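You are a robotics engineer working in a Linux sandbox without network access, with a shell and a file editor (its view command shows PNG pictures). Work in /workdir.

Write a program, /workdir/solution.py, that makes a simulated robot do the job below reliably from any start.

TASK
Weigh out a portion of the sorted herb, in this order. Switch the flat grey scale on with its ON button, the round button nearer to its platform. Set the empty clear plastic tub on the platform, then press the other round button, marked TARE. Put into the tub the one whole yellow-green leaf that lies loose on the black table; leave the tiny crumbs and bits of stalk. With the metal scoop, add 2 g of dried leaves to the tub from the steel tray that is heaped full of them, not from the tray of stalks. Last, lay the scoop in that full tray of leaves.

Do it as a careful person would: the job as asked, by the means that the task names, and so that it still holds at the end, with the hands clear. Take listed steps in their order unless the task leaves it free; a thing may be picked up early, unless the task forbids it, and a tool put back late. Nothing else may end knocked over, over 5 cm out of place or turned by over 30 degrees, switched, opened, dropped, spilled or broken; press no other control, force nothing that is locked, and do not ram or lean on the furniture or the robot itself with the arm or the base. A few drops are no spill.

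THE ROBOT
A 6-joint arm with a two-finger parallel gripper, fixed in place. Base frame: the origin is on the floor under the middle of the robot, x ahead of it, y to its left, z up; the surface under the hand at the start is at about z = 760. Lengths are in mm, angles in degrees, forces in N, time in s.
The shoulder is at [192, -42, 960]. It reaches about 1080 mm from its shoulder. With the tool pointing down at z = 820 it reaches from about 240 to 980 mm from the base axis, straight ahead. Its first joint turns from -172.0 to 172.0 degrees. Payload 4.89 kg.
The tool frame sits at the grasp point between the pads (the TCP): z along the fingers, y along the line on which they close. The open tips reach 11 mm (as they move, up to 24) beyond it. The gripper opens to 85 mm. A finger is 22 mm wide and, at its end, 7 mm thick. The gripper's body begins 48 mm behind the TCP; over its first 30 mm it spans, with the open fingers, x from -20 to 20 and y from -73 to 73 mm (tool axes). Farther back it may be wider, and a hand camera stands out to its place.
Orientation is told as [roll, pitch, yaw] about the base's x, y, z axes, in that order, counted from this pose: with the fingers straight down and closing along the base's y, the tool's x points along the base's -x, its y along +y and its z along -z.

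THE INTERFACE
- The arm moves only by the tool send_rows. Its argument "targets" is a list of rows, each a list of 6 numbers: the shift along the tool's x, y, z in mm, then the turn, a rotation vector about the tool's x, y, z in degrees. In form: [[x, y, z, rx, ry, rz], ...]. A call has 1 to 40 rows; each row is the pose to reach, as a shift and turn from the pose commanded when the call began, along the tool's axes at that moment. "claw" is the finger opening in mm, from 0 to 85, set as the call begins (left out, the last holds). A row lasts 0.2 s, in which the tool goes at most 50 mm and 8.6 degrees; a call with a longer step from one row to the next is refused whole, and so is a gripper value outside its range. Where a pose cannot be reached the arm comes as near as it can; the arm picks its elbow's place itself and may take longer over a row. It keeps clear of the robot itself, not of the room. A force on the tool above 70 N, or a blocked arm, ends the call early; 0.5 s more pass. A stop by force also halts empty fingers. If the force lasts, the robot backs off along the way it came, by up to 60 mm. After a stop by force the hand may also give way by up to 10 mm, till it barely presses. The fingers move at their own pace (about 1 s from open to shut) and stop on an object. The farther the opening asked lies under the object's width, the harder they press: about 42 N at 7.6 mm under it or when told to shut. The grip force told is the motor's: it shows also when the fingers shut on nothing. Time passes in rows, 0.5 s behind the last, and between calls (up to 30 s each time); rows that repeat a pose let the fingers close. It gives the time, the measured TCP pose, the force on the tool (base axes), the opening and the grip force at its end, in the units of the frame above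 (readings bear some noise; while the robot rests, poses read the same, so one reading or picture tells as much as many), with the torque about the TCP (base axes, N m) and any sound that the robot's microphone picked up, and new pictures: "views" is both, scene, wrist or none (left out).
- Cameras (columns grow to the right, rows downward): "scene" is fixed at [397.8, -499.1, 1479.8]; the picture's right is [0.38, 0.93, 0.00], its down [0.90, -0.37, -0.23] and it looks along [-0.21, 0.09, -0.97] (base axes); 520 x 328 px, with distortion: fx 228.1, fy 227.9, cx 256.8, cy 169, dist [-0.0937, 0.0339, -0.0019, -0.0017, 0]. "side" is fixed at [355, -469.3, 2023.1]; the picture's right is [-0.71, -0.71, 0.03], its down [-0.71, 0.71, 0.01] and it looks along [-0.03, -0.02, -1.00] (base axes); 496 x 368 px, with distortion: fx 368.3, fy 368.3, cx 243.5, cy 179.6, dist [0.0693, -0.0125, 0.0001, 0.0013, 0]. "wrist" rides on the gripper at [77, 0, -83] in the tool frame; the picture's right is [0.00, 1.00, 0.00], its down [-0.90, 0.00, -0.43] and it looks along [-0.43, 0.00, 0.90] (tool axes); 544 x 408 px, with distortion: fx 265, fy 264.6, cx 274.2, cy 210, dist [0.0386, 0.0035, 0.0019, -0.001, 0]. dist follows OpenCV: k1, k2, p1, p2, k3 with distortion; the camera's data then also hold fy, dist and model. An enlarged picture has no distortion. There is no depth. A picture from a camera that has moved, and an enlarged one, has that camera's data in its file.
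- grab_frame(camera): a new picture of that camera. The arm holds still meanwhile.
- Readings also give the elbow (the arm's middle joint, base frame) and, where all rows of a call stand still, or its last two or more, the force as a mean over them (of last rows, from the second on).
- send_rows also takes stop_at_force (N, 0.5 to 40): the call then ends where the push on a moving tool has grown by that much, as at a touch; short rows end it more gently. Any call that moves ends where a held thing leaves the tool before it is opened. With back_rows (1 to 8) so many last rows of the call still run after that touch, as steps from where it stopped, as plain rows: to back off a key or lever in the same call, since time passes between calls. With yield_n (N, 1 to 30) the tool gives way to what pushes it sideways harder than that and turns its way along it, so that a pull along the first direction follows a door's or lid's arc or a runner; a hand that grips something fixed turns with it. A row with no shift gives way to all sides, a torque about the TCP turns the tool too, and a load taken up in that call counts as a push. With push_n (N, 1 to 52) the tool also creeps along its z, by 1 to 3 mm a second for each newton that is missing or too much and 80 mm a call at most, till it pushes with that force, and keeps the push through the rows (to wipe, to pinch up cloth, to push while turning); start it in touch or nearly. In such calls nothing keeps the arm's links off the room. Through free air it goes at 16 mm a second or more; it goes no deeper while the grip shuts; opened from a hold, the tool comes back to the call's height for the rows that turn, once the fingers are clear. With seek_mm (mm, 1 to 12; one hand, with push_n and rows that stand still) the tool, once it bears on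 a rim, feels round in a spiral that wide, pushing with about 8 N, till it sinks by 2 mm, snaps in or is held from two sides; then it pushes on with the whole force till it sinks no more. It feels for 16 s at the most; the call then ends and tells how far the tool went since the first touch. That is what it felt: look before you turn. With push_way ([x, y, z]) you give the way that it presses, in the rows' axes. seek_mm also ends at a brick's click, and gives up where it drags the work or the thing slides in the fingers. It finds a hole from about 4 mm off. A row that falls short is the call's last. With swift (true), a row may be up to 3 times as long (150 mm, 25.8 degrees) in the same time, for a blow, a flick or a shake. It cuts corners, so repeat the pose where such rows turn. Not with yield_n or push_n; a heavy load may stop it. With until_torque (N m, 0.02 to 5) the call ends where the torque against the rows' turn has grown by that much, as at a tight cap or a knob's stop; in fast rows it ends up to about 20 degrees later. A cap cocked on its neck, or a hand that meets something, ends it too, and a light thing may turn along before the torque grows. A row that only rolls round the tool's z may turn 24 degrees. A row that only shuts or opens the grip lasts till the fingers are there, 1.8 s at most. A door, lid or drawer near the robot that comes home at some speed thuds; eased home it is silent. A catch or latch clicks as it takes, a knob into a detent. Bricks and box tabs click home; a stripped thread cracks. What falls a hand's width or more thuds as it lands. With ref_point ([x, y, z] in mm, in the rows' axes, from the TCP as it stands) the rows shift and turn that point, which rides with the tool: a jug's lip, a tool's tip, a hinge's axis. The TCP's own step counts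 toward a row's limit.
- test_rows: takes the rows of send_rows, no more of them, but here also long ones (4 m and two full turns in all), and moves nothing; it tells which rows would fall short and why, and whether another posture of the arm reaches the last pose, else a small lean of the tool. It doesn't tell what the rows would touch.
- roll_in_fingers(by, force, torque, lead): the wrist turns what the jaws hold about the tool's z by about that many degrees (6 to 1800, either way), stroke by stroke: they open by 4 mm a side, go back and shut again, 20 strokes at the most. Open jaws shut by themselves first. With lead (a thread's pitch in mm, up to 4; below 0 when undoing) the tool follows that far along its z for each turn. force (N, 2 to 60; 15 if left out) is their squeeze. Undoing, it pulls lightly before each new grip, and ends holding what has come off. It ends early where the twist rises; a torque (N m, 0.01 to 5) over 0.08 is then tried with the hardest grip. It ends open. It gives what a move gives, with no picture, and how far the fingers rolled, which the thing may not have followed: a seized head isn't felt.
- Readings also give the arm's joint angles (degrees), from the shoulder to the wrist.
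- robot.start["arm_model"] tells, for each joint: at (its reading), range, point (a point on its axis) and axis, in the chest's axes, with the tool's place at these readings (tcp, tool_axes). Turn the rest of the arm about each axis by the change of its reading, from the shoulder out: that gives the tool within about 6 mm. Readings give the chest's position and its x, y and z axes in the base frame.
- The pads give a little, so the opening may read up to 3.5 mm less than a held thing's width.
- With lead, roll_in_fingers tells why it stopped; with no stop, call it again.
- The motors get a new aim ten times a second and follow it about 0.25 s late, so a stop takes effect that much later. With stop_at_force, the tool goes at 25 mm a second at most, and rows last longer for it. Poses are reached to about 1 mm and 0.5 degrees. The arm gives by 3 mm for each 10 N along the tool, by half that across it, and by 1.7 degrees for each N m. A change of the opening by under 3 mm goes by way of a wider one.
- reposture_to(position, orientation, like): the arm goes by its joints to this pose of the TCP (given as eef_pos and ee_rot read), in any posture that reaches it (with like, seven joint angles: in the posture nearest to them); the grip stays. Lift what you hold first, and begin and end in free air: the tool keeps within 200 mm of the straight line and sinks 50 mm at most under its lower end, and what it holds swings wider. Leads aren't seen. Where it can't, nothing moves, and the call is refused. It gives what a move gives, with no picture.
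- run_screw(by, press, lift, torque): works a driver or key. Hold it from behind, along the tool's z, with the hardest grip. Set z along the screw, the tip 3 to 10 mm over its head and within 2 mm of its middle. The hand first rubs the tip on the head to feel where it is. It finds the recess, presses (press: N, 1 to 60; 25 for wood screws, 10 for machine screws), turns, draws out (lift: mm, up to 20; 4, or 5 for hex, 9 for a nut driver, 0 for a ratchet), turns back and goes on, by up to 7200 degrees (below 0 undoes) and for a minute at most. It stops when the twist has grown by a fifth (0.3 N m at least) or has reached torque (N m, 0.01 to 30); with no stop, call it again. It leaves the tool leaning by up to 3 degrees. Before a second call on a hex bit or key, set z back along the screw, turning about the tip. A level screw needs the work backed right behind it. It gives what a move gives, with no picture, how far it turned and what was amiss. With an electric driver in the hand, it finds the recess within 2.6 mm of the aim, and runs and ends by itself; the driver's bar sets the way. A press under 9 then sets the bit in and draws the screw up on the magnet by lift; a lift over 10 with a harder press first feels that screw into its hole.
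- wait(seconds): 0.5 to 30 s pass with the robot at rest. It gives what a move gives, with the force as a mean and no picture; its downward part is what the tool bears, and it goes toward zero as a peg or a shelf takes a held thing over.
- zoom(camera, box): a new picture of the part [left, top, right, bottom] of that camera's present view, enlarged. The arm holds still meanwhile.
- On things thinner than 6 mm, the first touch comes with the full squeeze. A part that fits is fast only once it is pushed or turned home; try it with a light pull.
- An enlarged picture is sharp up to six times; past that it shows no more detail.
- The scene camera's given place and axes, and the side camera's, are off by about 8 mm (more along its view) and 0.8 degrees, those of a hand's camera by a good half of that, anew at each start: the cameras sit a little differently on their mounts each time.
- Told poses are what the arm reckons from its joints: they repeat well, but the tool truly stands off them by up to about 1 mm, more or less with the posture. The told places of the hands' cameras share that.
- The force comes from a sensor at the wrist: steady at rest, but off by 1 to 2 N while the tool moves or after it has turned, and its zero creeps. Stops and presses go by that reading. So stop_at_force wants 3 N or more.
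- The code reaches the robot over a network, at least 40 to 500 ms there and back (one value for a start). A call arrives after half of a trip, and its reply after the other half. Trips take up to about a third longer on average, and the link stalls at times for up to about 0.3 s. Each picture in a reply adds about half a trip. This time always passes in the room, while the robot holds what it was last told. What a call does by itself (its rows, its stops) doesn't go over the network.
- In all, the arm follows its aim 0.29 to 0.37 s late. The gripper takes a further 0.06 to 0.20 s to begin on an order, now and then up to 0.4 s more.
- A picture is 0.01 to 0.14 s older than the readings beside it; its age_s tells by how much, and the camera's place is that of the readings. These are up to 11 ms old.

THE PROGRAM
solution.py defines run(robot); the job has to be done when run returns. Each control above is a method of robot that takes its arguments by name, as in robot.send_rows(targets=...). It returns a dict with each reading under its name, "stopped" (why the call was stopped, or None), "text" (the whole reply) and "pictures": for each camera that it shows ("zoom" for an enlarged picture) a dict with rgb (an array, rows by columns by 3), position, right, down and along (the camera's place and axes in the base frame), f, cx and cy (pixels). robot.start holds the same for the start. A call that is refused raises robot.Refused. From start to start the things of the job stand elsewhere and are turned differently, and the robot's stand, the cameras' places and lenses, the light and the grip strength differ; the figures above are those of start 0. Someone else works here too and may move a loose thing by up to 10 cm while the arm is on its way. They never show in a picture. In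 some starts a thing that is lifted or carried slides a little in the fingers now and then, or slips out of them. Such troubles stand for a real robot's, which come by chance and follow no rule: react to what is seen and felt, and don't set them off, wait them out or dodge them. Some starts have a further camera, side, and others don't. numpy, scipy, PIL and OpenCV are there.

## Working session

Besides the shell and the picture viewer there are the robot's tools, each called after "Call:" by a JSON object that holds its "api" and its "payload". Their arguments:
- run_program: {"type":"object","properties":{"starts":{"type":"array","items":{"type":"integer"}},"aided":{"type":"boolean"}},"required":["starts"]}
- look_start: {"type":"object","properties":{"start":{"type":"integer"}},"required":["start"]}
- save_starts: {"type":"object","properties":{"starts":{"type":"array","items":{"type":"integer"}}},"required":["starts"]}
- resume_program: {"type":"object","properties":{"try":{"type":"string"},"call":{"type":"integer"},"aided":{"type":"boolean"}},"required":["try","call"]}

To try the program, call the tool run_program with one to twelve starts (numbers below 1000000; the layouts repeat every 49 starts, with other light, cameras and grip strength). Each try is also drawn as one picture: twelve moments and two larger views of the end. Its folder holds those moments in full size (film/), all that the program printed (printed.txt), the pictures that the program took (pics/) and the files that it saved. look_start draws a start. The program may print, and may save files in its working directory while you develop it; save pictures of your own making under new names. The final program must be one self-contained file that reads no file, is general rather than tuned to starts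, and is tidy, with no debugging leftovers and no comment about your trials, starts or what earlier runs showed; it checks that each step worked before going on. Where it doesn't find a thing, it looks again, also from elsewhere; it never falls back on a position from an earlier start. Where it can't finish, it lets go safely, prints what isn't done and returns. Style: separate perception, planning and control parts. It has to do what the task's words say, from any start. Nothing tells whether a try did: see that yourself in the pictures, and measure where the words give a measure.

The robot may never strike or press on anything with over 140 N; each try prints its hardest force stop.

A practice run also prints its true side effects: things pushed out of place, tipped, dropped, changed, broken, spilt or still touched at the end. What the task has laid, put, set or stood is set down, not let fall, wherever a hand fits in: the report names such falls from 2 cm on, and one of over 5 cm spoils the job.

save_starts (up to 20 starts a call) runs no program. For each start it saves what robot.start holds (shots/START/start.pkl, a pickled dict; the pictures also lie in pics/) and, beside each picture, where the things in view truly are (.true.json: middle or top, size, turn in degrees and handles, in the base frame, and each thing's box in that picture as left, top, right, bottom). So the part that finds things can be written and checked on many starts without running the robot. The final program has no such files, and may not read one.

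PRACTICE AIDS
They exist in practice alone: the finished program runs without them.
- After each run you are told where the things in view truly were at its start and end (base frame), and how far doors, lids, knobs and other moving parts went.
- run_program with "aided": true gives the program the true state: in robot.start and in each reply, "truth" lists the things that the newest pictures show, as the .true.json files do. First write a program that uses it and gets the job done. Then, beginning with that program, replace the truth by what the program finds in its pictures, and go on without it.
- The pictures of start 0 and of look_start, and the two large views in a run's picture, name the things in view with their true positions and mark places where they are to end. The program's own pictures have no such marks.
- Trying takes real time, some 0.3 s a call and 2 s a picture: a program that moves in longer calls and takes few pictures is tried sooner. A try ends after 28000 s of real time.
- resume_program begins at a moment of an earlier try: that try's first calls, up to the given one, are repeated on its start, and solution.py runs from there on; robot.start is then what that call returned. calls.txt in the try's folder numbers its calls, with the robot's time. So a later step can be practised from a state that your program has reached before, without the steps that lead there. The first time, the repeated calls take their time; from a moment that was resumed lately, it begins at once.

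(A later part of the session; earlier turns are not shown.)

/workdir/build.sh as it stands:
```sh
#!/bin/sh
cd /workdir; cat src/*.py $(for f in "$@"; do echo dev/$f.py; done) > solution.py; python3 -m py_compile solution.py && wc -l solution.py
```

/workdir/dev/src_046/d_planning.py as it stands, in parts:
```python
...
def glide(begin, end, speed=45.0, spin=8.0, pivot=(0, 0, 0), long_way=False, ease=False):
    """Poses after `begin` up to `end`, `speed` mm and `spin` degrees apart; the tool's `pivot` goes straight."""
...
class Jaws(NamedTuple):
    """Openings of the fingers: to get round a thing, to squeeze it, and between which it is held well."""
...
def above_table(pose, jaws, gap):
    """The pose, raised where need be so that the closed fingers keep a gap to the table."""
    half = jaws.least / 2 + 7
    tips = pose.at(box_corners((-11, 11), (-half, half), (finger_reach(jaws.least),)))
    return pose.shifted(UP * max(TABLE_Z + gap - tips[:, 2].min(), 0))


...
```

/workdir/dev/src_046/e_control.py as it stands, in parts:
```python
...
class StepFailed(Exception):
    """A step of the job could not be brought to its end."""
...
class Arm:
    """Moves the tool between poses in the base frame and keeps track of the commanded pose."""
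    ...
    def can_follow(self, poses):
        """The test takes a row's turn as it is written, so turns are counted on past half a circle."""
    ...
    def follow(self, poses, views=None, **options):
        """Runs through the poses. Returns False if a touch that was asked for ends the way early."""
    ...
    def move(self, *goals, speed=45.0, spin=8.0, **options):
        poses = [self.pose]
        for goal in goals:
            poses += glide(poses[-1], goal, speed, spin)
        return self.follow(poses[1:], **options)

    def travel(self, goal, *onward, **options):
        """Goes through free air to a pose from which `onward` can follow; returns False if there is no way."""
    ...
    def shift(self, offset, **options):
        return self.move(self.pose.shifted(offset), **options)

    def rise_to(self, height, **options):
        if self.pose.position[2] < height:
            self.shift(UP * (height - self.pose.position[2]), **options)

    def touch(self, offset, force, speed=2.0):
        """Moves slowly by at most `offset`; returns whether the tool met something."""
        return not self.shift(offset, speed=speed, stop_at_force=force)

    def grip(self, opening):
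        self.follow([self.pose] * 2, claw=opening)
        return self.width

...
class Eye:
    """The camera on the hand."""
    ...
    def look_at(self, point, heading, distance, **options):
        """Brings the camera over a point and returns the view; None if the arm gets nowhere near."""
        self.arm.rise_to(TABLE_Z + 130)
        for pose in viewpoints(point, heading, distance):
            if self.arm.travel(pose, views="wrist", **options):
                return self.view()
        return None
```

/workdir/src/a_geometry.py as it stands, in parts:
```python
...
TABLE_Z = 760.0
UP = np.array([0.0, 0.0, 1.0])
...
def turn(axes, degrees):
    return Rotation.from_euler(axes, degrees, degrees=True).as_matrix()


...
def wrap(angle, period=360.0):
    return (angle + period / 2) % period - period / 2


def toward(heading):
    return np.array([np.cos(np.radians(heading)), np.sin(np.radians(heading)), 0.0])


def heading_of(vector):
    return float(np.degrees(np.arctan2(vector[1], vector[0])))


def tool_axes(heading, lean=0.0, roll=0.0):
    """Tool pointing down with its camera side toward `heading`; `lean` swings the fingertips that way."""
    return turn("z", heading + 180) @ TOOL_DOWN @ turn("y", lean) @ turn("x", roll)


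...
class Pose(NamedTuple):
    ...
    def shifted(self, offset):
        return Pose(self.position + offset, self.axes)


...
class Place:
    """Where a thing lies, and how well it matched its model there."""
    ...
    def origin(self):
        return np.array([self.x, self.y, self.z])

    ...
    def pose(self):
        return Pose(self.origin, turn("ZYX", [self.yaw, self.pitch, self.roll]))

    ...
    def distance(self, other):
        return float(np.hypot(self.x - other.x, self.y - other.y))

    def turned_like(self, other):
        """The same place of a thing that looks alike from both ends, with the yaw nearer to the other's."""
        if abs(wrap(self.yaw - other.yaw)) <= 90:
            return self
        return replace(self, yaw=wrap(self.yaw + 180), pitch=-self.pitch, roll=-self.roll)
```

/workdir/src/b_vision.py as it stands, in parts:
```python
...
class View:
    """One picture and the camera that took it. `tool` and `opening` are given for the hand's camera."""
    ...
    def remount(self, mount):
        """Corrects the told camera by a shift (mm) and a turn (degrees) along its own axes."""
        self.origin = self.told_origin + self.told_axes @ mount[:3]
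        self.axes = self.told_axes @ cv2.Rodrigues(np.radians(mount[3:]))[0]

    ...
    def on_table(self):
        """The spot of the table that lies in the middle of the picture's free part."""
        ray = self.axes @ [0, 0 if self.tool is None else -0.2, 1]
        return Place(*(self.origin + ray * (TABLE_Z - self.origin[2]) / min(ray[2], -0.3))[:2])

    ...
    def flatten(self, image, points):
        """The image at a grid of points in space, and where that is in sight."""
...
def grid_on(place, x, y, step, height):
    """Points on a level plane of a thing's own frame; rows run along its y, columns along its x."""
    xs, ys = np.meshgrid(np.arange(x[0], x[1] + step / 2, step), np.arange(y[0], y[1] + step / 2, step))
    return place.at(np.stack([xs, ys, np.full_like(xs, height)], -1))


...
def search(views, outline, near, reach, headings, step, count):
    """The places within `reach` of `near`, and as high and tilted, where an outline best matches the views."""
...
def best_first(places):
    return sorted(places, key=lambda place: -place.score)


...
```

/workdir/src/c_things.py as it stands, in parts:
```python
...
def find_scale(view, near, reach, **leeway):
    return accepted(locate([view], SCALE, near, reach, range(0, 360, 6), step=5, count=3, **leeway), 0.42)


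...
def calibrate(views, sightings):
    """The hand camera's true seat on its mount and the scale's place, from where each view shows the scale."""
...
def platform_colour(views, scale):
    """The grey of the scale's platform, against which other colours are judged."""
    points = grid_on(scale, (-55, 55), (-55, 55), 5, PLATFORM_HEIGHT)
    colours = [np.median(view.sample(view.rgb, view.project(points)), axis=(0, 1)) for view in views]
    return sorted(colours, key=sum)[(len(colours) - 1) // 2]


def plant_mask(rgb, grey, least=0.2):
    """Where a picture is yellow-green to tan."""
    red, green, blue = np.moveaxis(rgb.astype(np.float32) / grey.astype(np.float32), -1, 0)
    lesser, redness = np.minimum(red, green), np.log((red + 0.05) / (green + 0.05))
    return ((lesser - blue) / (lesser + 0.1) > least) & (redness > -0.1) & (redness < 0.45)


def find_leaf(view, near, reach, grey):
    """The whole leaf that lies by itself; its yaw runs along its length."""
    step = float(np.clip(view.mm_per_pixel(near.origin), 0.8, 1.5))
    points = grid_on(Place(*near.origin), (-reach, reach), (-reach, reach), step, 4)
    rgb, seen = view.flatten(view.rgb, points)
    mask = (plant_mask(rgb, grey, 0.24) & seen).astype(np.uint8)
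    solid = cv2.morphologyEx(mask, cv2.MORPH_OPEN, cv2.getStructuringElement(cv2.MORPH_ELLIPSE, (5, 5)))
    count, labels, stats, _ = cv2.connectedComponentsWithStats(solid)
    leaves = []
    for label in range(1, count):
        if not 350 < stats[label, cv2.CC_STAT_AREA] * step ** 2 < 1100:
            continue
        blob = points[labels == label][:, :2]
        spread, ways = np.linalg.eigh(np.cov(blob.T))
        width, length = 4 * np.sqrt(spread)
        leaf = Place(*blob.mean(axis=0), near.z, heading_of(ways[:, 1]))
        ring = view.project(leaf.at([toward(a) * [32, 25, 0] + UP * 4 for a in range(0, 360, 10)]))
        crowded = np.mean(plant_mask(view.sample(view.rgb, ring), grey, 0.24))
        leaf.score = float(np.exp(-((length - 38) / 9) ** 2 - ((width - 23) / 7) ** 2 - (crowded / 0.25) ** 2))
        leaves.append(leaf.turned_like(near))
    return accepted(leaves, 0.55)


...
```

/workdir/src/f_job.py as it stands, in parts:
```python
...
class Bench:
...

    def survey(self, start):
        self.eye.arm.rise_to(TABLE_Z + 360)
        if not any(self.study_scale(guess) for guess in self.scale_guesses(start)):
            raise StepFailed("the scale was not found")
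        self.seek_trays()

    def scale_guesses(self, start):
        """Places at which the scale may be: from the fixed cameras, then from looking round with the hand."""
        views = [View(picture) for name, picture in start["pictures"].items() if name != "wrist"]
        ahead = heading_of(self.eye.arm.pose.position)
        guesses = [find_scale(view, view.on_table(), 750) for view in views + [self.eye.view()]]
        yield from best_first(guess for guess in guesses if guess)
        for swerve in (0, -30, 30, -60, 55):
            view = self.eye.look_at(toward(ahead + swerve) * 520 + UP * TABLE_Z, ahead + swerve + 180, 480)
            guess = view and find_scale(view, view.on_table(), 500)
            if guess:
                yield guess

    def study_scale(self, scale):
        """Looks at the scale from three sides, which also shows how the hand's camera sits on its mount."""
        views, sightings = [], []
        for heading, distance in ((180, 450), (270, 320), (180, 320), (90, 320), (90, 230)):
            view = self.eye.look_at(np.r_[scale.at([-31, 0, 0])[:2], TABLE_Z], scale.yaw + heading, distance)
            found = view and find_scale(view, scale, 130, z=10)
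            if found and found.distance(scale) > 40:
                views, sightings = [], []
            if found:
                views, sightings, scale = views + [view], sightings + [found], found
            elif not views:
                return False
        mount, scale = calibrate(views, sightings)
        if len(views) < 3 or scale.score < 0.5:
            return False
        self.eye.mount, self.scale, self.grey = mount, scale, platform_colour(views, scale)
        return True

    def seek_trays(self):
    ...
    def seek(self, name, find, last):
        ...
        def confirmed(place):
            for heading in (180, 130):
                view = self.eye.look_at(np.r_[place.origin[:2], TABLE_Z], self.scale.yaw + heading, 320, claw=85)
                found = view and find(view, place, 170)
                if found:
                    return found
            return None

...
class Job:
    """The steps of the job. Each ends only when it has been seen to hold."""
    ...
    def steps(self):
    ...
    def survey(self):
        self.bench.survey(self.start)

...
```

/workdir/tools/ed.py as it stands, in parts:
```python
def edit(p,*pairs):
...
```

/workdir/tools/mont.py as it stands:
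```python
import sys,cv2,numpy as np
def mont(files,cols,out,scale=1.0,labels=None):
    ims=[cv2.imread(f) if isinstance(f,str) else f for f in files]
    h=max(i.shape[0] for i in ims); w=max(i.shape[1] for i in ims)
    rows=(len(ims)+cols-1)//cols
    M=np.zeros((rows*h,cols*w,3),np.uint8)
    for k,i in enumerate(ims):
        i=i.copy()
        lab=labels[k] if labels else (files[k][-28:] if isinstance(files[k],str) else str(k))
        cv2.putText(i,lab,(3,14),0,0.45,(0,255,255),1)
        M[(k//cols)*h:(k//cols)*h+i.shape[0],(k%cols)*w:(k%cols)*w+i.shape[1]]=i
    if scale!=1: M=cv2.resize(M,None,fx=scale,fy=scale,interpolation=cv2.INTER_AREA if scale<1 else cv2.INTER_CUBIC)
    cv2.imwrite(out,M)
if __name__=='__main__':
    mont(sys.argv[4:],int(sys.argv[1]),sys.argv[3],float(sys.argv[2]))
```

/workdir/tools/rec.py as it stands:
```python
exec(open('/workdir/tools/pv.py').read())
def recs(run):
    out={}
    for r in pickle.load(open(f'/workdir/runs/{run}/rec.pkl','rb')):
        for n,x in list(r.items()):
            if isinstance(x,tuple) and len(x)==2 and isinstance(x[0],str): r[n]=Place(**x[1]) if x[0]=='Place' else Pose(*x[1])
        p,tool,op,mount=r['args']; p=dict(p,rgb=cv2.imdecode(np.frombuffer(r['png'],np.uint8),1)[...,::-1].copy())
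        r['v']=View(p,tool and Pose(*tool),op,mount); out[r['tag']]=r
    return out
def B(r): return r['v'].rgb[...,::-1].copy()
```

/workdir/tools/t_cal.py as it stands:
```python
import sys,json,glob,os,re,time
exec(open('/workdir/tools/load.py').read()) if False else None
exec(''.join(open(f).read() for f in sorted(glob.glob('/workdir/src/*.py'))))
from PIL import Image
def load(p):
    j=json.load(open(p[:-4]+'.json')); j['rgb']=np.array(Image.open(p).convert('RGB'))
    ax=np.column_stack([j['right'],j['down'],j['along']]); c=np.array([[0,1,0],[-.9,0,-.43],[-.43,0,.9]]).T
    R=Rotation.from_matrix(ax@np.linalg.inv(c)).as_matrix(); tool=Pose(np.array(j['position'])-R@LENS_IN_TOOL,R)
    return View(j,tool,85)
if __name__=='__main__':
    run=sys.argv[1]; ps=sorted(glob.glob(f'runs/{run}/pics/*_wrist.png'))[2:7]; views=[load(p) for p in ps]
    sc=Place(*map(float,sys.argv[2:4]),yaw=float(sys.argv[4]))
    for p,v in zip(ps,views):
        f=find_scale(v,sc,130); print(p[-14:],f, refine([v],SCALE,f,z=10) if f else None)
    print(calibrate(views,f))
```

View /workdir/view/a.png

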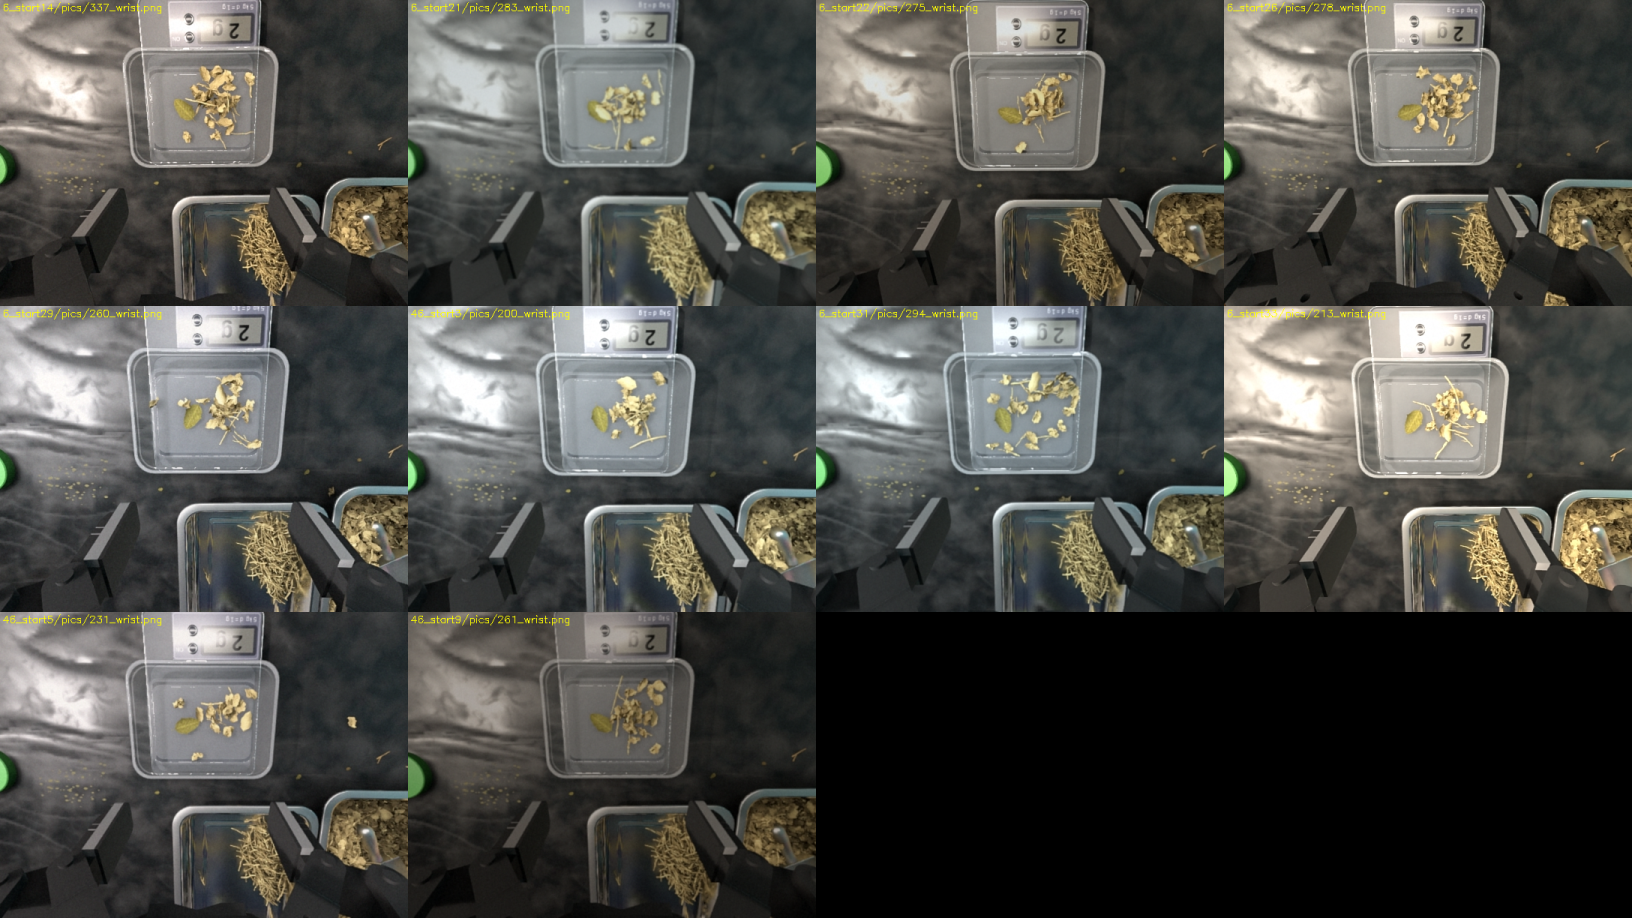

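```bash
cd /workdir && P=runs/047_start65/pics; python3 tools/mont.py 3 0.9 view/a.png $P/086_wrist.png $P/128_wrist.png $P/130_wrist.png $P/144_wrist.png $P/149_wrist.png $P/150_wrist.png $P/153_wrist.png $P/156_wrist.png $P/162_wrist.png 2>&1 | tail -1
```

```text
(no output)
```

View /workdir/view/a.png

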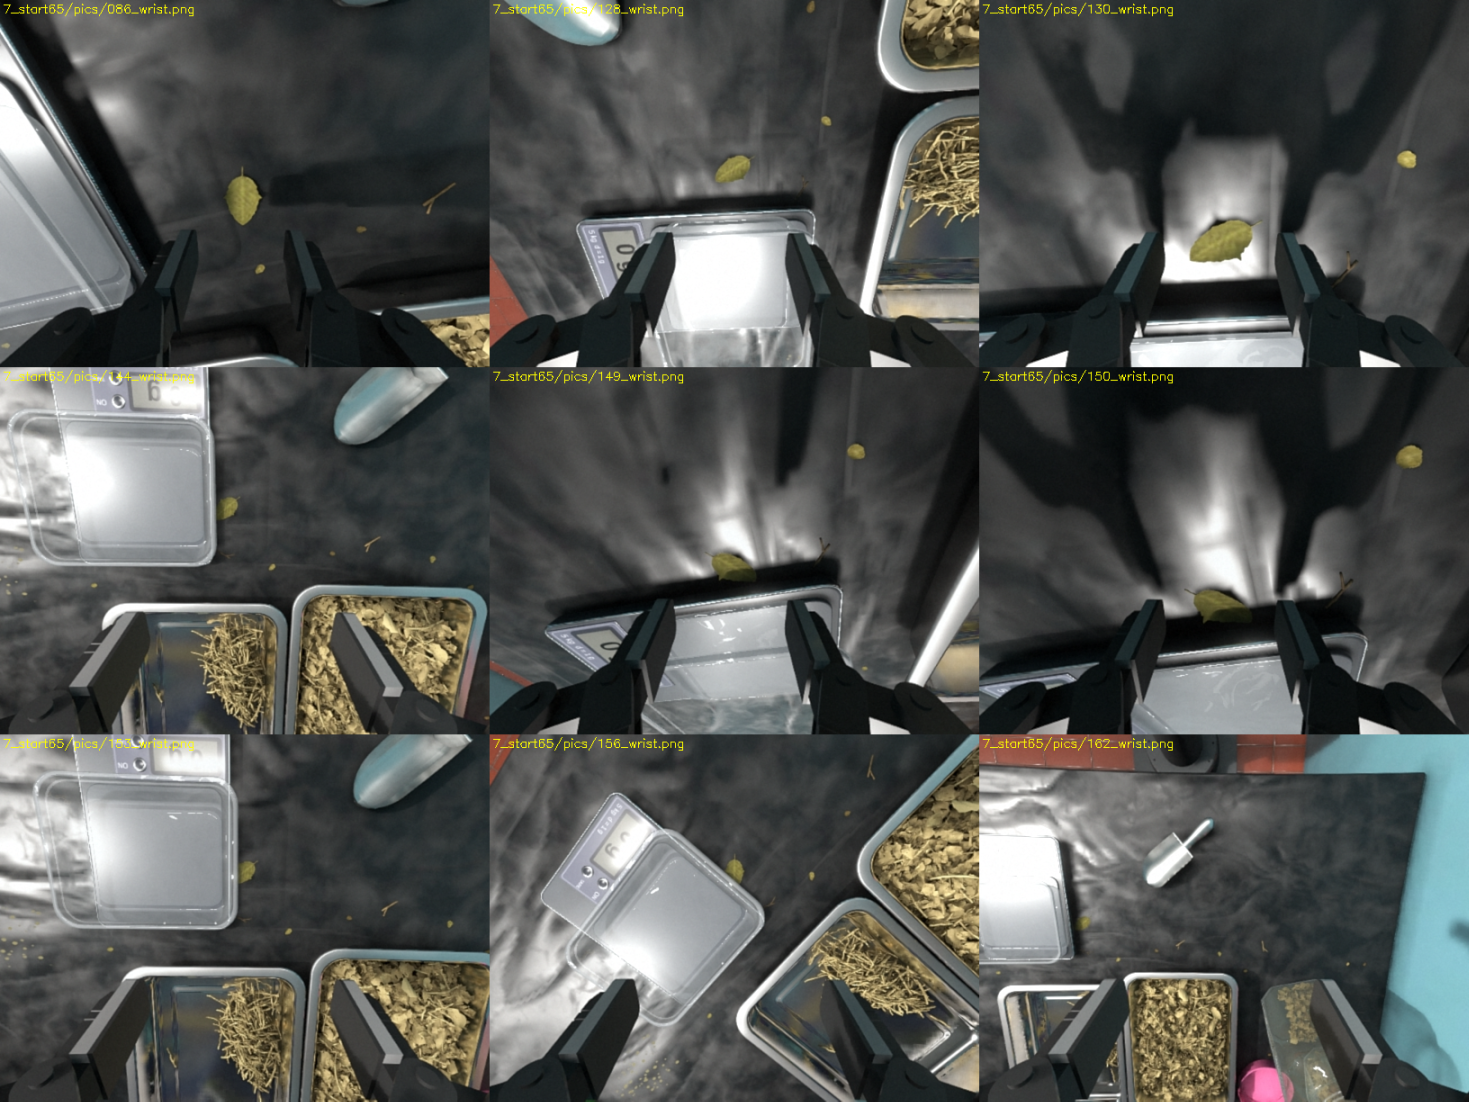

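```bash
cd /workdir && cat > tools/t_leaf2.py <<'E'
__name__='x'
exec(open('/workdir/tools/t_cal.py').read())
run='runs/047_start65'
sc=Place(581.9,-200.2,yaw=0.2); mount=np.array([2.1,-2.7,6.2,.3,.4,-.6])
V=[load(p) for p in sorted(glob.glob(f'{run}/pics/*_wrist.png'))[2:7]]
for v in V: v.remount(mount)
grey=platform_colour(V,sc); print(grey); outs=[]
for n,near,op in (('088',(607,-37),43),('107',(607,-37),43),('130',(590,-79),56),('150',(595,-101),60),('153',(595,-101),85)):
    v=load(f'{run}/pics/{n}_wrist.png'); j=json.load(open(f'{run}/pics/{n}_wrist.json')); j['rgb']=v.rgb; v=View(j,v.tool,op,mount)
    near=Place(*near); print(n,find_leaf(v,near,130,grey))
    pts=grid_on(near,(-45,45),(-45,45),0.25,4); rgb,seen=v.flatten(v.rgb,pts); m=plant_mask(rgb,grey,.24); print(m.sum()/16)
    o=rgb[...,::-1].copy(); o[~seen]//=2; o2=o.copy(); o2[m&seen]=(0,0,255); outs.append(np.vstack([o,o2]))
cv2.imwrite('view/a.png',cv2.resize(np.hstack(outs),None,fx=.7,fy=.7))
E
python3 tools/t_leaf2.py
```

```text
[133. 138. 144.]
088 None
372.5625
107 None
372.8125
130 Place(x=np.float64(589.6828175026686), y=np.float64(-78.58377801493977), z=760.0, yaw=30.83833580207343, pitch=-0.0, roll=-0.0, score=0.9063407678020724)
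605.875
150 None
546.6875
153 None
478.75
```

View /workdir/view/a.png

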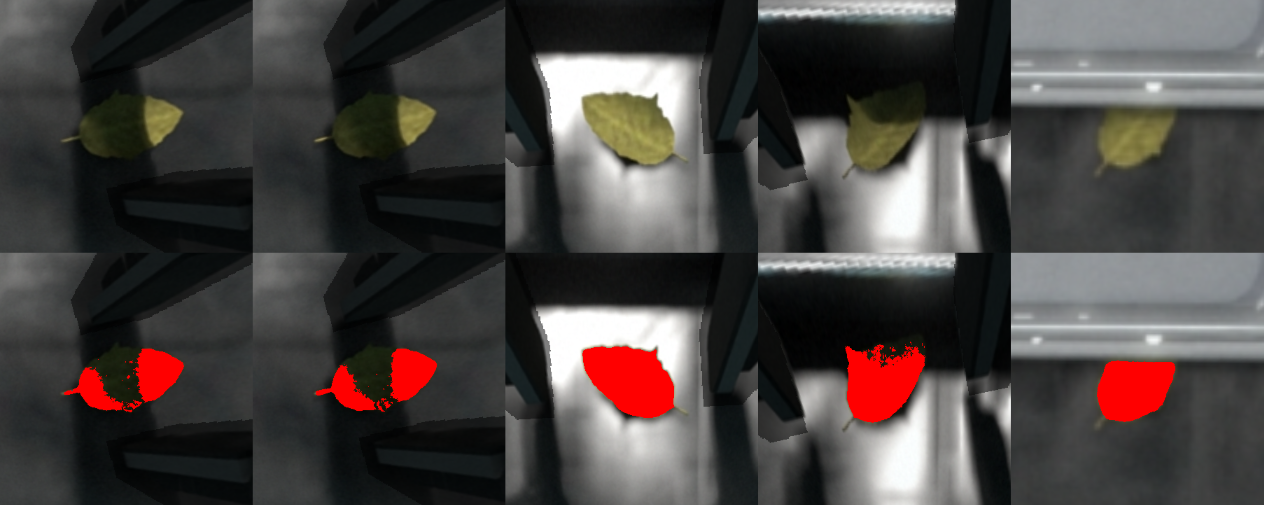

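```bash
cd /workdir && cat dev/x1.py; python3 - <<'E'
exec(open('/workdir/tools/ed.py').read())
edit('c_things.py',
('''def plant_mask(rgb, grey, least=0.2):''','''def plant_mask(rgb, grey, least=0.2, greenest=-0.1):'''),
('(redness > -0.1)','(redness > greenest)'),
('''(plant_mask(rgb, grey, 0.24) & seen).astype(np.uint8)''','''(plant_mask(rgb, grey, 0.24, greenest=-0.3) & seen).astype(np.uint8)'''))
edit('e_control.py',
('''    def touch(self, offset''','''    def rise_clear(self, height, goal):
        """Rises; where the robot's own frame is in the way, the hand first swings on toward a goal."""
        swing = wrap(heading_of(goal) - heading_of(self.pose.position))
        for angle in np.copysign(np.arange(0, 41, 8), swing):
            swung = Pose(turn("z", angle) @ self.pose.position, self.pose.axes)
            raised = swung.shifted(UP * max(height - swung.position[2], 0))
            if self.can_follow([swung, raised]):
                return self.move(swung, raised)
        return False

    def touch(self, offset'''))
edit('f_job.py',
(('    def survey(self, start):\n        self.eye.arm.rise_to','    def study_scale('),'''    def survey(self, start):
        if not any(self.study_scale(guess) for guess in self.scale_guesses(start)):
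            raise StepFailed("the scale was not found")
        self.seek_trays()

    def scale_guesses(self, start):
        """Places at which the scale may be: from the first pictures, then from looking round with the hand."""
        arm = self.eye.arm
        views = [View(picture) for name, picture in start["pictures"].items() if name != "wrist"] + [self.eye.view()]
        guesses = best_first(filter(None, (find_scale(view, view.on_table(), 750) for view in views)))
        arm.rise_clear(TABLE_Z + 360, guesses[0].origin if guesses else views[0].on_table().origin)
        lookout = arm.pose
        yield from guesses
        for heading in (180, 120, 60, 0, 240, 300):
            arm.rise_to(lookout.position[2])
            if arm.travel(Pose(lookout.position, tool_axes(heading, -15)), views="wrist"):
                view = self.eye.view()
                yield from filter(None, [find_scale(view, view.on_table(), 500, z=10)])

'''),
('''            for heading in (180, 130):
                view = self.eye.look_at(np.r_[place.origin[:2], TABLE_Z], self.scale.yaw + heading, 320, claw=85)
''','''            outward = toward(heading_of(place.origin - self.scale.origin))
            for heading, aside in ((180, 0), (130, 0), (180, 110)):
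                spot = np.r_[place.origin[:2], TABLE_Z] + outward * aside
                view = self.eye.look_at(spot, self.scale.yaw + heading, 320, claw=85)
'''))
E
cat > tools/t_leaf3.py <<'E'
__name__='x'
exec(open('/workdir/tools/t_cal.py').read())
new=plant_mask
old=lambda rgb,grey,least=.2,greenest=0: new(rgb,grey,least)
for run in sys.argv[1:]:
    L=open(f'{run}/log.txt').read(); m=re.search(r'calibrate = \[(\[.*?\]),P\((-?\d+),(-?\d+),0 y(-?\d+).*',L)
    a=re.findall(r' p(\d+)   find_leaf',L)
    if not a: continue
    sc=Place(float(m[2]),float(m[3]),yaw=float(m[4])); mount=np.array(eval(m[1]))
    ps=sorted(glob.glob(f'{run}/pics/*_wrist.png')); V=[load(p) for p in ps[:45]]
    for v in V: v.remount(mount)
    n=int(re.search(r' p(\d+)   calibrate',L)[1]); grey=platform_colour(V[n-4:n+1],sc); out=[]
    for p,v in zip(ps,V):
        r=[]
        for plant_mask in (old,new): r.append(find_leaf(v,v.on_table(),350,grey))
        if bool(r[0])!=bool(r[1]) or r[0] and (r[0].distance(r[1])>1 or abs(r[0].score-r[1].score)>.1):
            out.append(p[-13:-10]+' '+'>'.join(f'({x.x:.0f},{x.y:.0f},{x.score:.2f})' if x else '-' for x in r))
    print(run,*out)
E
python3 tools/t_leaf3.py runs/047_*
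```

```text
def run(robot):
    a=Arm(robot); e=Eye(a); low=a.pose; n=[0]; tub=Place(269.5,-623.5,781,-46)
    def show(tag):
        a.follow([a.pose],views='wrist'); v=e.view(); t=[x for x in a.reply['truth'] if 'stemmed' in x['name']]; u=[x for x in a.reply['truth'] if 'tub' in x['name']]
        print(tag,'w%.0f'%a.width,'h%.0f'%(a.pose.position[2]-760),t and (a.pose.inverse.at(t[0]['centre']).round(),t[0]['centre'][2]-760,t[0].get('tilt')),u and (u[0]['centre'],u[0].get('tilt')))
        cv2.imwrite(f'x{n[0]}.png',v.rgb[...,::-1]); n[0]+=1
    a.shift(UP*60,speed=15)
    h=heading_of(a.pose.axes[:,0]); k=round(wrap(h-tub.yaw)/90); axes=tool_axes(tub.yaw+90*k); d=(89.2,69.3)[k%2]
    def at(off,depth): return Pose(tub.at([0,0,TUB_HEIGHT+22-depth])+axes[:,1]*(d+off),axes)
    a.move(at(-8,-15),speed=20,claw=55); a.move(at(-8,24),speed=6); show('down')
    a.grip(0); show('shut')
    a.grip(40); show('open')
    a.move(at(-8,-15),speed=15); show('up')
runs/047_start50
runs/047_start51
runs/047_start53 099 ->(598,-16,0.95) 109 ->(598,-16,0.96) 118 ->(598,-17,0.96)
runs/047_start57
runs/047_start59
runs/047_start60 106 ->(423,-431,0.93) 116 ->(424,-431,0.93) 126 ->(424,-431,0.93)
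runs/047_start62
runs/047_start65 088 ->(608,-37,0.95) 098 ->(608,-37,0.93) 107 ->(608,-37,0.91)
runs/047_start66
runs/047_start68 088 ->(536,-27,0.99) 098 ->(536,-28,0.98) 108 ->(536,-27,0.99)
```

```bash
cd /workdir && cat > dev/x11.py <<'E'
def run(robot):
    a=Arm(robot); e=Eye(a); e.mount=np.array([2.1,-2.7,6.2,.3,.4,-.6]); n=[0]
    def show(tag):
        a.follow([a.pose],views='wrist'); v=e.view(); t=[x for x in a.reply['truth'] if 'stemmed' in x['name']]
        print(tag,a.pose.position.round(),a.reply['wrist_force'],t and (t[0]['centre'],t[0].get('tilt'),t[0].get('turn')))
        cv2.imwrite(f'x{n[0]}.png',v.rgb[...,::-1]); n[0]+=1
        return t and np.array(t[0]['centre'])
    a.shift(UP*80,speed=15); leaf=show('up'); leaf[2]=760
    for h,lean,f in ((90,-15,3),(90,0,3),(180,15,3)):
        axes=tool_axes(h,lean); tip=[0.5*-lean/15*11,0,25]
        p=above_table(Pose(leaf+toward(h)*3-axes@[-0.5*lean,0,25],axes),Jaws(0,0,0,0),14)
        a.travel(p.shifted(-axes[:,2]*60),claw=0); a.move(p,speed=10); a.touch(-UP*16,f); show('touch')
        a.shift(toward(h)*45,speed=6); show('dragged')
        a.shift(UP*80,speed=15); a.grip(60); leaf=show('up'); leaf[2]=760
E
./build.sh x11
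```

```text
1918 solution.py
```

Call:
{"api": "resume_program", "payload": {"try": "047_start65", "call": 120, "aided": true}}

```text
start 65: the program ran to its end; ended at 308 s after 32 calls; force stops 0; side effects: whole leaf was dropped, not set down; stemmed leaf was let fall 10 cm into its place; picture: runs/049_start65/film.png
truly, at the start (base frame, mm): scale power button middle [483.0, -215.0, 777.0], slid to -0.0 (shut 0.0, open 2.0); weighing tub middle [443.0, -550.0, 782.0], turned 159.0 degrees; scale platform top [581.0, -200.0, 781.0], turned -90.0 degrees; scale tare button middle [462.0, -215.0, 777.0], slid to -0.0 (shut 0.0, open 2.0); stemmed leaf middle [606.0, -37.0, 763.0], turned -14.0 degrees; tea scoop middle [455.0, 93.0, 777.0], turned 130.0 degrees; herb tray middle [841.0, 94.0, 782.0], turned -90.0 degrees; herb tray top [841.0, 94.0, 763.0], turned -90.0 degrees; kitchen scale middle [550.0, -200.0, 770.0], turned -90.0 degrees
truly, at the end (base frame, mm): scale power button middle [483.0, -215.0, 777.0], slid to -0.0 (shut 0.0, open 2.0); weighing tub middle [577.0, -218.0, 803.0], turned -164.0 degrees; scale platform top [581.0, -200.0, 781.0], turned -90.0 degrees; scale tare button middle [462.0, -215.0, 777.0], slid to -0.0 (shut 0.0, open 2.0); stemmed leaf middle [593.0, -97.0, 763.0], turned -54.0 degrees; tea scoop middle [455.0, 93.0, 777.0], turned 130.0 degrees; herb tray middle [841.0, 94.0, 782.0], turned -90.0 degrees; herb tray top [841.0, 94.0, 763.0], turned -90.0 degrees; kitchen scale middle [550.0, -200.0, 770.0], turned -90.0 degrees; stalk end middle [652.0, -102.0, 761.0], turned 60.0 degrees; leaf crumb middle [672.0, -40.0, 761.0], turned -40.0 degrees; stalk end middle [639.0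, 91.0, 761.0], turned -55.0 degrees; stalk tray middle [866.0, -136.0, 782.0], turned -90.0 degrees
truly, parts that move: scale power button slides from 0 (shut) to 2 (open) mm: -0 at the start, -0 to 1.3 on the way, -0 at the end; scale tare button slides from 0 (shut) to 2 (open) mm: -0 at the start, -0 to 1.2 on the way, -0 at the end; syrup pump slides from 0 (shut) to 13 (open) mm: -0 at the start, -0 to -0 on the way, -0 at the end
up [596. -92. 870.] [0.1, 0.0, -0.4] ([594.0, -101.0, 763.0], 0, None)
touch [594. -99. 788.] [-0.2, 0.7, 0.1] ([594.0, -100.0, 764.0], 7, None)
dragged [594. -54. 788.] [0.2, 0.1, -0.5] ([594.0, -97.0, 763.0], 0, None)
up [594. -54. 868.] [-0.2, 0.6, -0.5] ([594.0, -97.0, 763.0], 0, None)
touch [594. -94. 788.] [-0.4, 0.0, 0.6] ([594.0, -97.0, 763.0], 0, None)
dragged [594. -49. 788.] [-0.3, -0.3, -0.4] ([594.0, -97.0, 763.0], 0, None)
up [594. -49. 868.] [0.0, 0.0, -0.1] ([594.0, -97.0, 763.0], 0, None)
touch [590. -97. 787.] [0.1, 0.0, 0.8] ([594.0, -98.0, 764.0], 6, None)
dragged [545. -97. 787.] [0.1, 0.2, 0.8] ([593.0, -97.0, 763.0], 0, None)
up [545. -97. 867.] [0.0, 0.2, 0.2] ([593.0, -97.0, 763.0], 0, None)
```

```bash
cd /workdir && python3 - <<'E'
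s=open('/workdir/dev/x11.py').read()
s=s.replace("((90,-15,3),(90,0,3),(180,15,3))","((90,-15,3),(90,-15,5),(90,0,3))").replace("a.shift(toward(h)*45,speed=6)","a.follow([a.pose]*4+glide(a.pose,a.pose.shifted(toward(h)*45),6),push_n=f,push_way=(-UP@a.pose.axes).tolist())").replace("a.touch(-UP*16,f)","a.touch(-UP*16,3)")
open('/workdir/dev/x11.py','w').write(s)
E
./build.sh x11
```

```text
1918 solution.py
```

Call:
{"api": "resume_program", "payload": {"try": "047_start65", "call": 120, "aided": true}}

```text
start 65: the program ran to its end; ended at 310 s after 32 calls; force stops 0; side effects: whole leaf was dropped, not set down; stemmed leaf was let fall 10 cm into its place; picture: runs/050_start65/film.png
truly, at the start (base frame, mm): scale power button middle [483.0, -215.0, 777.0], slid to -0.0 (shut 0.0, open 2.0); weighing tub middle [443.0, -550.0, 782.0], turned 159.0 degrees; scale platform top [581.0, -200.0, 781.0], turned -90.0 degrees; scale tare button middle [462.0, -215.0, 777.0], slid to -0.0 (shut 0.0, open 2.0); stemmed leaf middle [606.0, -37.0, 763.0], turned -14.0 degrees; tea scoop middle [455.0, 93.0, 777.0], turned 130.0 degrees; herb tray middle [841.0, 94.0, 782.0], turned -90.0 degrees; herb tray top [841.0, 94.0, 763.0], turned -90.0 degrees; kitchen scale middle [550.0, -200.0, 770.0], turned -90.0 degrees
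truly, at the end (base frame, mm): scale power button middle [483.0, -215.0, 777.0], slid to -0.0 (shut 0.0, open 2.0); weighing tub middle [582.0, -207.0, 803.0], turned 178.0 degrees; scale platform top [581.0, -200.0, 781.0], turned -90.0 degrees; stemmed leaf middle [586.0, -64.0, 763.0], turned -80.0 degrees; tea scoop middle [455.0, 93.0, 777.0], turned 130.0 degrees; herb tray middle [841.0, 94.0, 782.0], turned -90.0 degrees; herb tray top [841.0, 94.0, 763.0], turned -90.0 degrees; leaf crumb middle [672.0, -40.0, 761.0], turned -40.0 degrees; leaf crumb middle [652.0, 40.0, 761.0], turned 70.0 degrees; stalk end middle [639.0, 91.0, 761.0], turned -55.0 degrees; kitchen scale middle [550.0, -200.0, 770.0], turned -90.0 degrees; stalk tray middle [866.0, -136.0, 782.0], turned -90.0 degrees; leaf jar middle [788.0, 341.0, 886.0], turned -78.0 degrees
truly, parts that move: scale power button slides from 0 (shut) to 2 (open) mm: -0 at the start, -0 to -0 on the way, -0 at the end; scale tare button slides from 0 (shut) to 2 (open) mm: -0 at the start, -0 to -0 on the way, -0 at the end
up [596. -92. 870.] [0.0, 0.2, -0.3] ([594.0, -101.0, 763.0], 0, None)
touch [594. -99. 788.] [-0.2, -0.3, 1.1] ([594.0, -100.0, 764.0], 6, None)
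dragged [594. -54. 786.] [-1.2, -1.4, 2.2] ([594.0, -83.0, 763.0], 0, None)
up [594. -54. 866.] [-0.4, -0.1, 0.2] ([594.0, -83.0, 763.0], 0, None)
touch [594. -81. 788.] [-0.3, 0.0, 0.6] ([594.0, -83.0, 764.0], 11, None)
dragged [594. -36. 788.] [-0.4, -3.0, 5.0] ([585.0, -73.0, 763.0], 0, None)
up [594. -36. 864.] [0.1, -0.2, -0.2] ([585.0, -73.0, 763.0], 0, None)
touch [585. -70. 787.] [-0.1, 0.1, 0.7] ([585.0, -73.0, 763.0], 2, None)
dragged [585. -25. 787.] [0.1, -0.1, 0.0] ([586.0, -64.0, 763.0], 0, None)
up [585. -25. 864.] [-0.1, -0.3, 0.0] ([586.0, -64.0, 763.0], 0, None)
```

```bash
cd /workdir && cat tools/mkstate.py | head -30; cat dev/r1.py; cat dev/s7.py | cut -c1-300
```

```text
import sys
exec(open('/workdir/tools/rec.py').read())
R=recs(sys.argv[1]); a=[r for k,r in R.items() if k.startswith('load')][0]; h=[r for k,r in R.items() if k.startswith('hover')][0]
f=lambda x:'np.array(%s)'%np.asarray(x).round(4).tolist()
P=lambda p:'Place(%s)'%','.join('%.3f'%v for v in vars(p).values())
print(f"def state(job):\n    b=job.bench; job.eye.mount={f(a['args'][3])}; b.grey={f(a['grey'])}; b.trays=[{P(a['tray'])}]; b.scale={P(h['scale'])}; b.tub={P(h['tub'])}\n    job.hold=Pose({f(a['hold'].position)},Rotation.from_matrix({f(a['hold'].axes)}).as_matrix()); job.arm.holding=True")
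def run(robot):
    job=Job(Spy(robot))
    try:
        for step in (job.survey,job.switch_on,job.place_tub,job.tare,job.add_leaf,job.take_scoop): step()
        job.park_scoop(); print('done',Spy.now,Spy.n,Spy.npic)
    except StepFailed as e: print('FAILED',e,Spy.now)
def state(job):
    b=job.bench; job.eye.mount=np.array([-3.8407, 4.0307, 4.6597, -0.0013, -0.4589, 0.8302]); b.grey=np.array([130.0, 132.0, 140.0]); b.trays=[Place(943.632,43.305,760.000,-1.351,0.000,0.000,1.000)]; b.scale=Place(682.749,-250.466,760.000,-0.862,0.000,0.000,0.821); b.tub=Place(684.315,-251.563,781.0
    job.hold=Pose(np.array([-8.5227, 0.7048, -5.6109]),Rotation.from_matrix(np.array([[0.7463, 0.0024, 0.6656], [0.0045, -1.0, -0.0015], [0.6656, 0.0041, -0.7463]])).as_matrix()); job.arm.holding=True
```

```bash
cd /workdir && cat > tools/mkstate2.py <<'E'
__name__='x'
exec(open('/workdir/tools/t_cal.py').read())
run='runs/'+sys.argv[1]; L=open(f'{run}/log.txt').read(); m=re.findall(r' p(\d+)   calibrate = \[(\[.*?\]),P\((-?\d+),(-?\d+),0 y(-?\d+).*',L)[-1]
n=int(m[0]); ps=sorted(glob.glob(f'{run}/pics/*_wrist.png'))[n-4:n+1]; V=[load(p) for p in ps]; sc=Place(float(m[2]),float(m[3]),yaw=float(m[4]))
mount,sc=calibrate(V,[find_scale(v,sc,130,z=10) for v in V]); grey=platform_colour(V,sc)
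tr=re.findall(r'P\((-?\d+),(-?\d+),0 y(-?\d+)',re.search('find_trays = .*',L)[0])
open('/workdir/dev/st.py','w').write(f'''
_steps=Job.steps.fget
def _restore(s):
    b=s.bench; s.eye.mount=np.array({mount.round(3).tolist()}); b.grey=np.array({grey.tolist()}); b.scale=Place({sc.x:.1f},{sc.y:.1f},yaw={sc.yaw:.2f})
    b.trays=[Place(x,y,yaw=a).turned_like(b.scale) for x,y,a in {[tuple(map(float,t)) for t in tr]}]; b.tub=replace(b.scale,z=781.)
    {sys.argv[4] if len(sys.argv)>4 else 'pass'}
Job.steps=property(lambda s:(("state",lambda:_restore(s)),)+_steps(s)[{sys.argv[2]}:{sys.argv[3]}])
''')
E
python3 tools/mkstate2.py 047_start65 4 5 "s.arm.shift(UP*100,speed=15)"; cat dev/st.py; ./build.sh aid2 r3 st
```

```text
_steps=Job.steps.fget
def _restore(s):
    b=s.bench; s.eye.mount=np.array([2.112, -2.744, 6.215, 0.306, 0.359, -0.592]); b.grey=np.array([133.0, 138.0, 144.0]); b.scale=Place(581.9,-200.2,yaw=0.24)
    b.trays=[Place(x,y,yaw=a).turned_like(b.scale) for x,y,a in [(840.0, 95.0, -0.0), (866.0, -135.0, 0.0)]]; b.tub=replace(b.scale,z=781.)
    s.arm.shift(UP*100,speed=15)
Job.steps=property(lambda s:(("state",lambda:_restore(s)),)+_steps(s)[4:5])
2011 solution.py
```

Call:
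{"api": "resume_program", "payload": {"try": "047_start65", "call": 120, "aided": true}}

```text
start 65: the program ran to its end; ended at 535 s after 133 calls; force stops 0; side effects: whole leaf was dropped, not set down; stemmed leaf was let fall 10 cm into its place; picture: runs/051_start65/film.png
truly, at the start (base frame, mm): scale power button middle [483.0, -215.0, 777.0], slid to -0.0 (shut 0.0, open 2.0); weighing tub middle [443.0, -550.0, 782.0], turned 159.0 degrees; scale platform top [581.0, -200.0, 781.0], turned -90.0 degrees; scale tare button middle [462.0, -215.0, 777.0], slid to -0.0 (shut 0.0, open 2.0); stemmed leaf middle [606.0, -37.0, 763.0], turned -14.0 degrees; tea scoop middle [455.0, 93.0, 777.0], turned 130.0 degrees; herb tray middle [841.0, 94.0, 782.0], turned -90.0 degrees; herb tray top [841.0, 94.0, 763.0], turned -90.0 degrees; kitchen scale middle [550.0, -200.0, 770.0], turned -90.0 degrees
truly, at the end (base frame, mm): scale power button middle [483.0, -215.0, 777.0], slid to -0.0 (shut 0.0, open 2.0); weighing tub middle [582.0, -208.0, 803.0], turned 178.0 degrees; scale platform top [581.0, -200.0, 781.0], turned -90.0 degrees; scale tare button middle [462.0, -215.0, 777.0], slid to -0.0 (shut 0.0, open 2.0); stemmed leaf middle [601.0, -106.0, 763.0], turned -19.0 degrees; tea scoop middle [455.0, 93.0, 777.0], turned 130.0 degrees; herb tray middle [841.0, 94.0, 782.0], turned -90.0 degrees; herb tray top [841.0, 94.0, 763.0], turned -90.0 degrees; kitchen scale middle [550.0, -200.0, 770.0], turned -90.0 degrees; leaf crumb middle [700.0, -280.0, 761.0], turned -80.0 degrees; stalk end middle [652.0, -102.0, 761.0], turned 60.0 degrees; small screw lid middle [660.0, -540.0, 767.0], turned -90.0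 degrees; stalk tray middle [866.0, -136.0, 782.0], turned -90.0 degrees; open packing jar middle [725.0, -615.0, 812.0], turned -75.0 degrees; syrup pump middle [903.0, -530.0, 924.0], slid to -0.0 (shut 0.0, open 13.0)
truly, parts that move: scale power button slides from 0 (shut) to 2 (open) mm: -0 at the start, -0 to -0 on the way, -0 at the end; scale tare button slides from 0 (shut) to 2 (open) mm: -0 at the start, -0 to -0 on the way, -0 at the end; syrup pump slides from 0 (shut) to 13 (open) mm: -0 at the start, -0 to -0 on the way, -0 at the end
Stopped: there is no way to grip the leaf. Not done: putting the whole leaf into the tub.
area -638
```

```bash
cd /workdir && grep -v "no:\|seek\|read_display\|let_go\|place_tub" runs/051_start65/log.txt | cut -c1-150 | sed 's/stop: stopped in row.*commanded pos/touch/'; P=runs/051_start65/pics; ls $P/*.png | wc -l
```

```text
249s #1 > add_leaf
266s #10 p4   find_leaf = None
270s #12 p5   find_leaf = P(594,-99,0 y-38 p-0 r-0 s0.71)
273s #14 p6   find_leaf = P(595,-101,0 y-48 p-0 r-0 s0.91)
273s #14 > close_in leaf
280s #17 p7   find_leaf = P(595,-101,0 y-49 p-0 r-0 s0.82)
283s #18 p8   find_leaf = P(595,-101,0 y-48 p-0 r-0 s0.82)
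286s #19 p9   find_leaf = P(595,-100,0 y-47 p-0 r-0 s0.78)
286s #19 p9   close_in = [Grasp(Pose[594.1, -91.7, 788.9][-180.0, 15.0, 92.9] c227),P(595,-100,0 y-47 p-0 r-0 s0.78)]
   touch [594.7, -93.3, 783.2] [-0.2, 0.3, 0.9]
292s #22 p9   grip = 21.20
MISHAP the fingers did not get a good hold of the leaf
294s #23 p9   grip = 35.70
300s #26 p10   find_tub = P(582,-207,21 y-1 p0 r0 s0.74)
310s #31 p13   find_leaf = P(595,-101,0 y-50 p-0 r-0 s0.93)
310s #31 > close_in leaf
316s #34 p14   find_leaf = P(595,-101,0 y-51 p-0 r-0 s0.89)
320s #35 p15   find_leaf = P(594,-100,0 y-38 p-0 r-0 s0.59)
326s #38 p16   find_leaf = P(595,-101,0 y-50 p-0 r-0 s0.91)
333s #41 p17   find_leaf = P(595,-101,0 y-51 p-0 r-0 s0.91)
337s #42 p18   find_leaf = P(595,-100,0 y-42 p-0 r-0 s0.62)
343s #45 p19   find_leaf = P(595,-101,0 y-47 p-0 r-0 s0.87)
350s #48 p20   find_leaf = P(595,-101,0 y-50 p-0 r-0 s0.88)
354s #49 p21   find_leaf = P(595,-100,0 y-41 p-0 r-0 s0.63)
360s #52 p22   find_leaf = P(595,-101,0 y-48 p-0 r-0 s0.90)
367s #55 p23   find_leaf = P(596,-101,0 y-51 p-0 r-0 s0.93)
370s #56 p24   find_leaf = P(595,-100,0 y-44 p-0 r-0 s0.63)
374s #57 p25   find_leaf = P(595,-101,0 y-48 p-0 r-0 s0.81)
374s #57 p25   close_in = [Grasp(Pose[594.6, -92.9, 788.2][180.0, 8.0, 92.4] c226),P(595,-101,0 y-48 p-0 r-0 s0.81)]
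   touch [594.2, -93.4, 782.3] [-0.6, 0.1, 1.4]
379s #60 p25   grip = 22.10
MISHAP the fingers did not get a good hold of the leaf
380s #61 p25   grip = 35.70
387s #64 p26   find_tub = P(581,-207,21 y-1 p0 r0 s0.75)
396s #69 p29   find_leaf = P(595,-101,0 y-45 p-0 r-0 s0.92)
396s #69 > close_in leaf
402s #72 p30   find_leaf = None
408s #75 p31   find_leaf = P(595,-101,0 y-46 p-0 r-0 s0.85)
415s #78 p32   find_leaf = P(595,-102,0 y-47 p-0 r-0 s0.89)
419s #79 p33   find_leaf = P(594,-101,0 y-44 p-0 r-0 s0.59)
422s #80 p34   find_leaf = None
428s #83 p35   find_leaf = P(595,-101,0 y-45 p-0 r-0 s0.90)
435s #86 p36   find_leaf = None
439s #87 p37   find_leaf = None
442s #88 p38   find_leaf = None
442s #88 p38   close_in = [Grasp(Pose[594.8, -93.2, 788.2][180.0, -8.0, -85.1] c311),P(595,-101,0 y-45 p-0 r-0 s0.90)]
   touch [594.8, -94.4, 782.6] [-0.7, 0.4, 1.4]
   touche is now the measured one [594.8, -94.1, 786.8] [-0.5, -0.2, 0.3]
MISHAP what the fingers held slipped out of them
448s #91 grip raised Mishap('what the fingers held slipped out of them')
450s #92 p38   grip = 34.00
456s #95 p39   find_tub = P(582,-207,21 y-2 p0 r0 s0.75)
465s #100 p42   find_leaf = P(598,-104,0 y-17 p-0 r-0 s0.97)
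465s #100 > close_in leaf
472s #103 p43   find_leaf = None
477s #106 p44   find_leaf = P(598,-105,0 y-18 p-0 r-0 s0.97)
484s #109 p45   find_leaf = None
489s #112 p46   find_leaf = P(598,-104,0 y-17 p-0 r-0 s0.95)
496s #115 p47   find_leaf = P(597,-102,0 y-9 p-0 r-0 s0.57)
500s #116 p48   find_leaf = None
503s #117 p49   find_leaf = None
503s #117 p49   close_in = [Grasp(Pose[595.5, -93.5, 788.9][180.0, -15.0, -79.4] c424),P(597,-102,0 y-9 p-0 r-0 s0.57)]
   touch [595.4, -93.7, 781.5] [-0.2, 0.0, 0.5]
508s #120 p49   grip = 20.40
MISHAP the fingers did not get a good hold of the leaf
511s #121 p49   grip = 35.30
517s #124 p50   find_tub = P(582,-208,21 y-2 p0 r0 s0.75)
526s #129 p53   find_leaf = P(603,-106,0 y-16 p-0 r-0 s0.96)
526s #129 > close_in leaf
526s #129 close_in raised StepFailed('there is no way to grip the leaf')
526s #129 add_leaf raised StepFailed('there is no way to grip the leaf')
529s #130 p53   grip = 85.30
56
```

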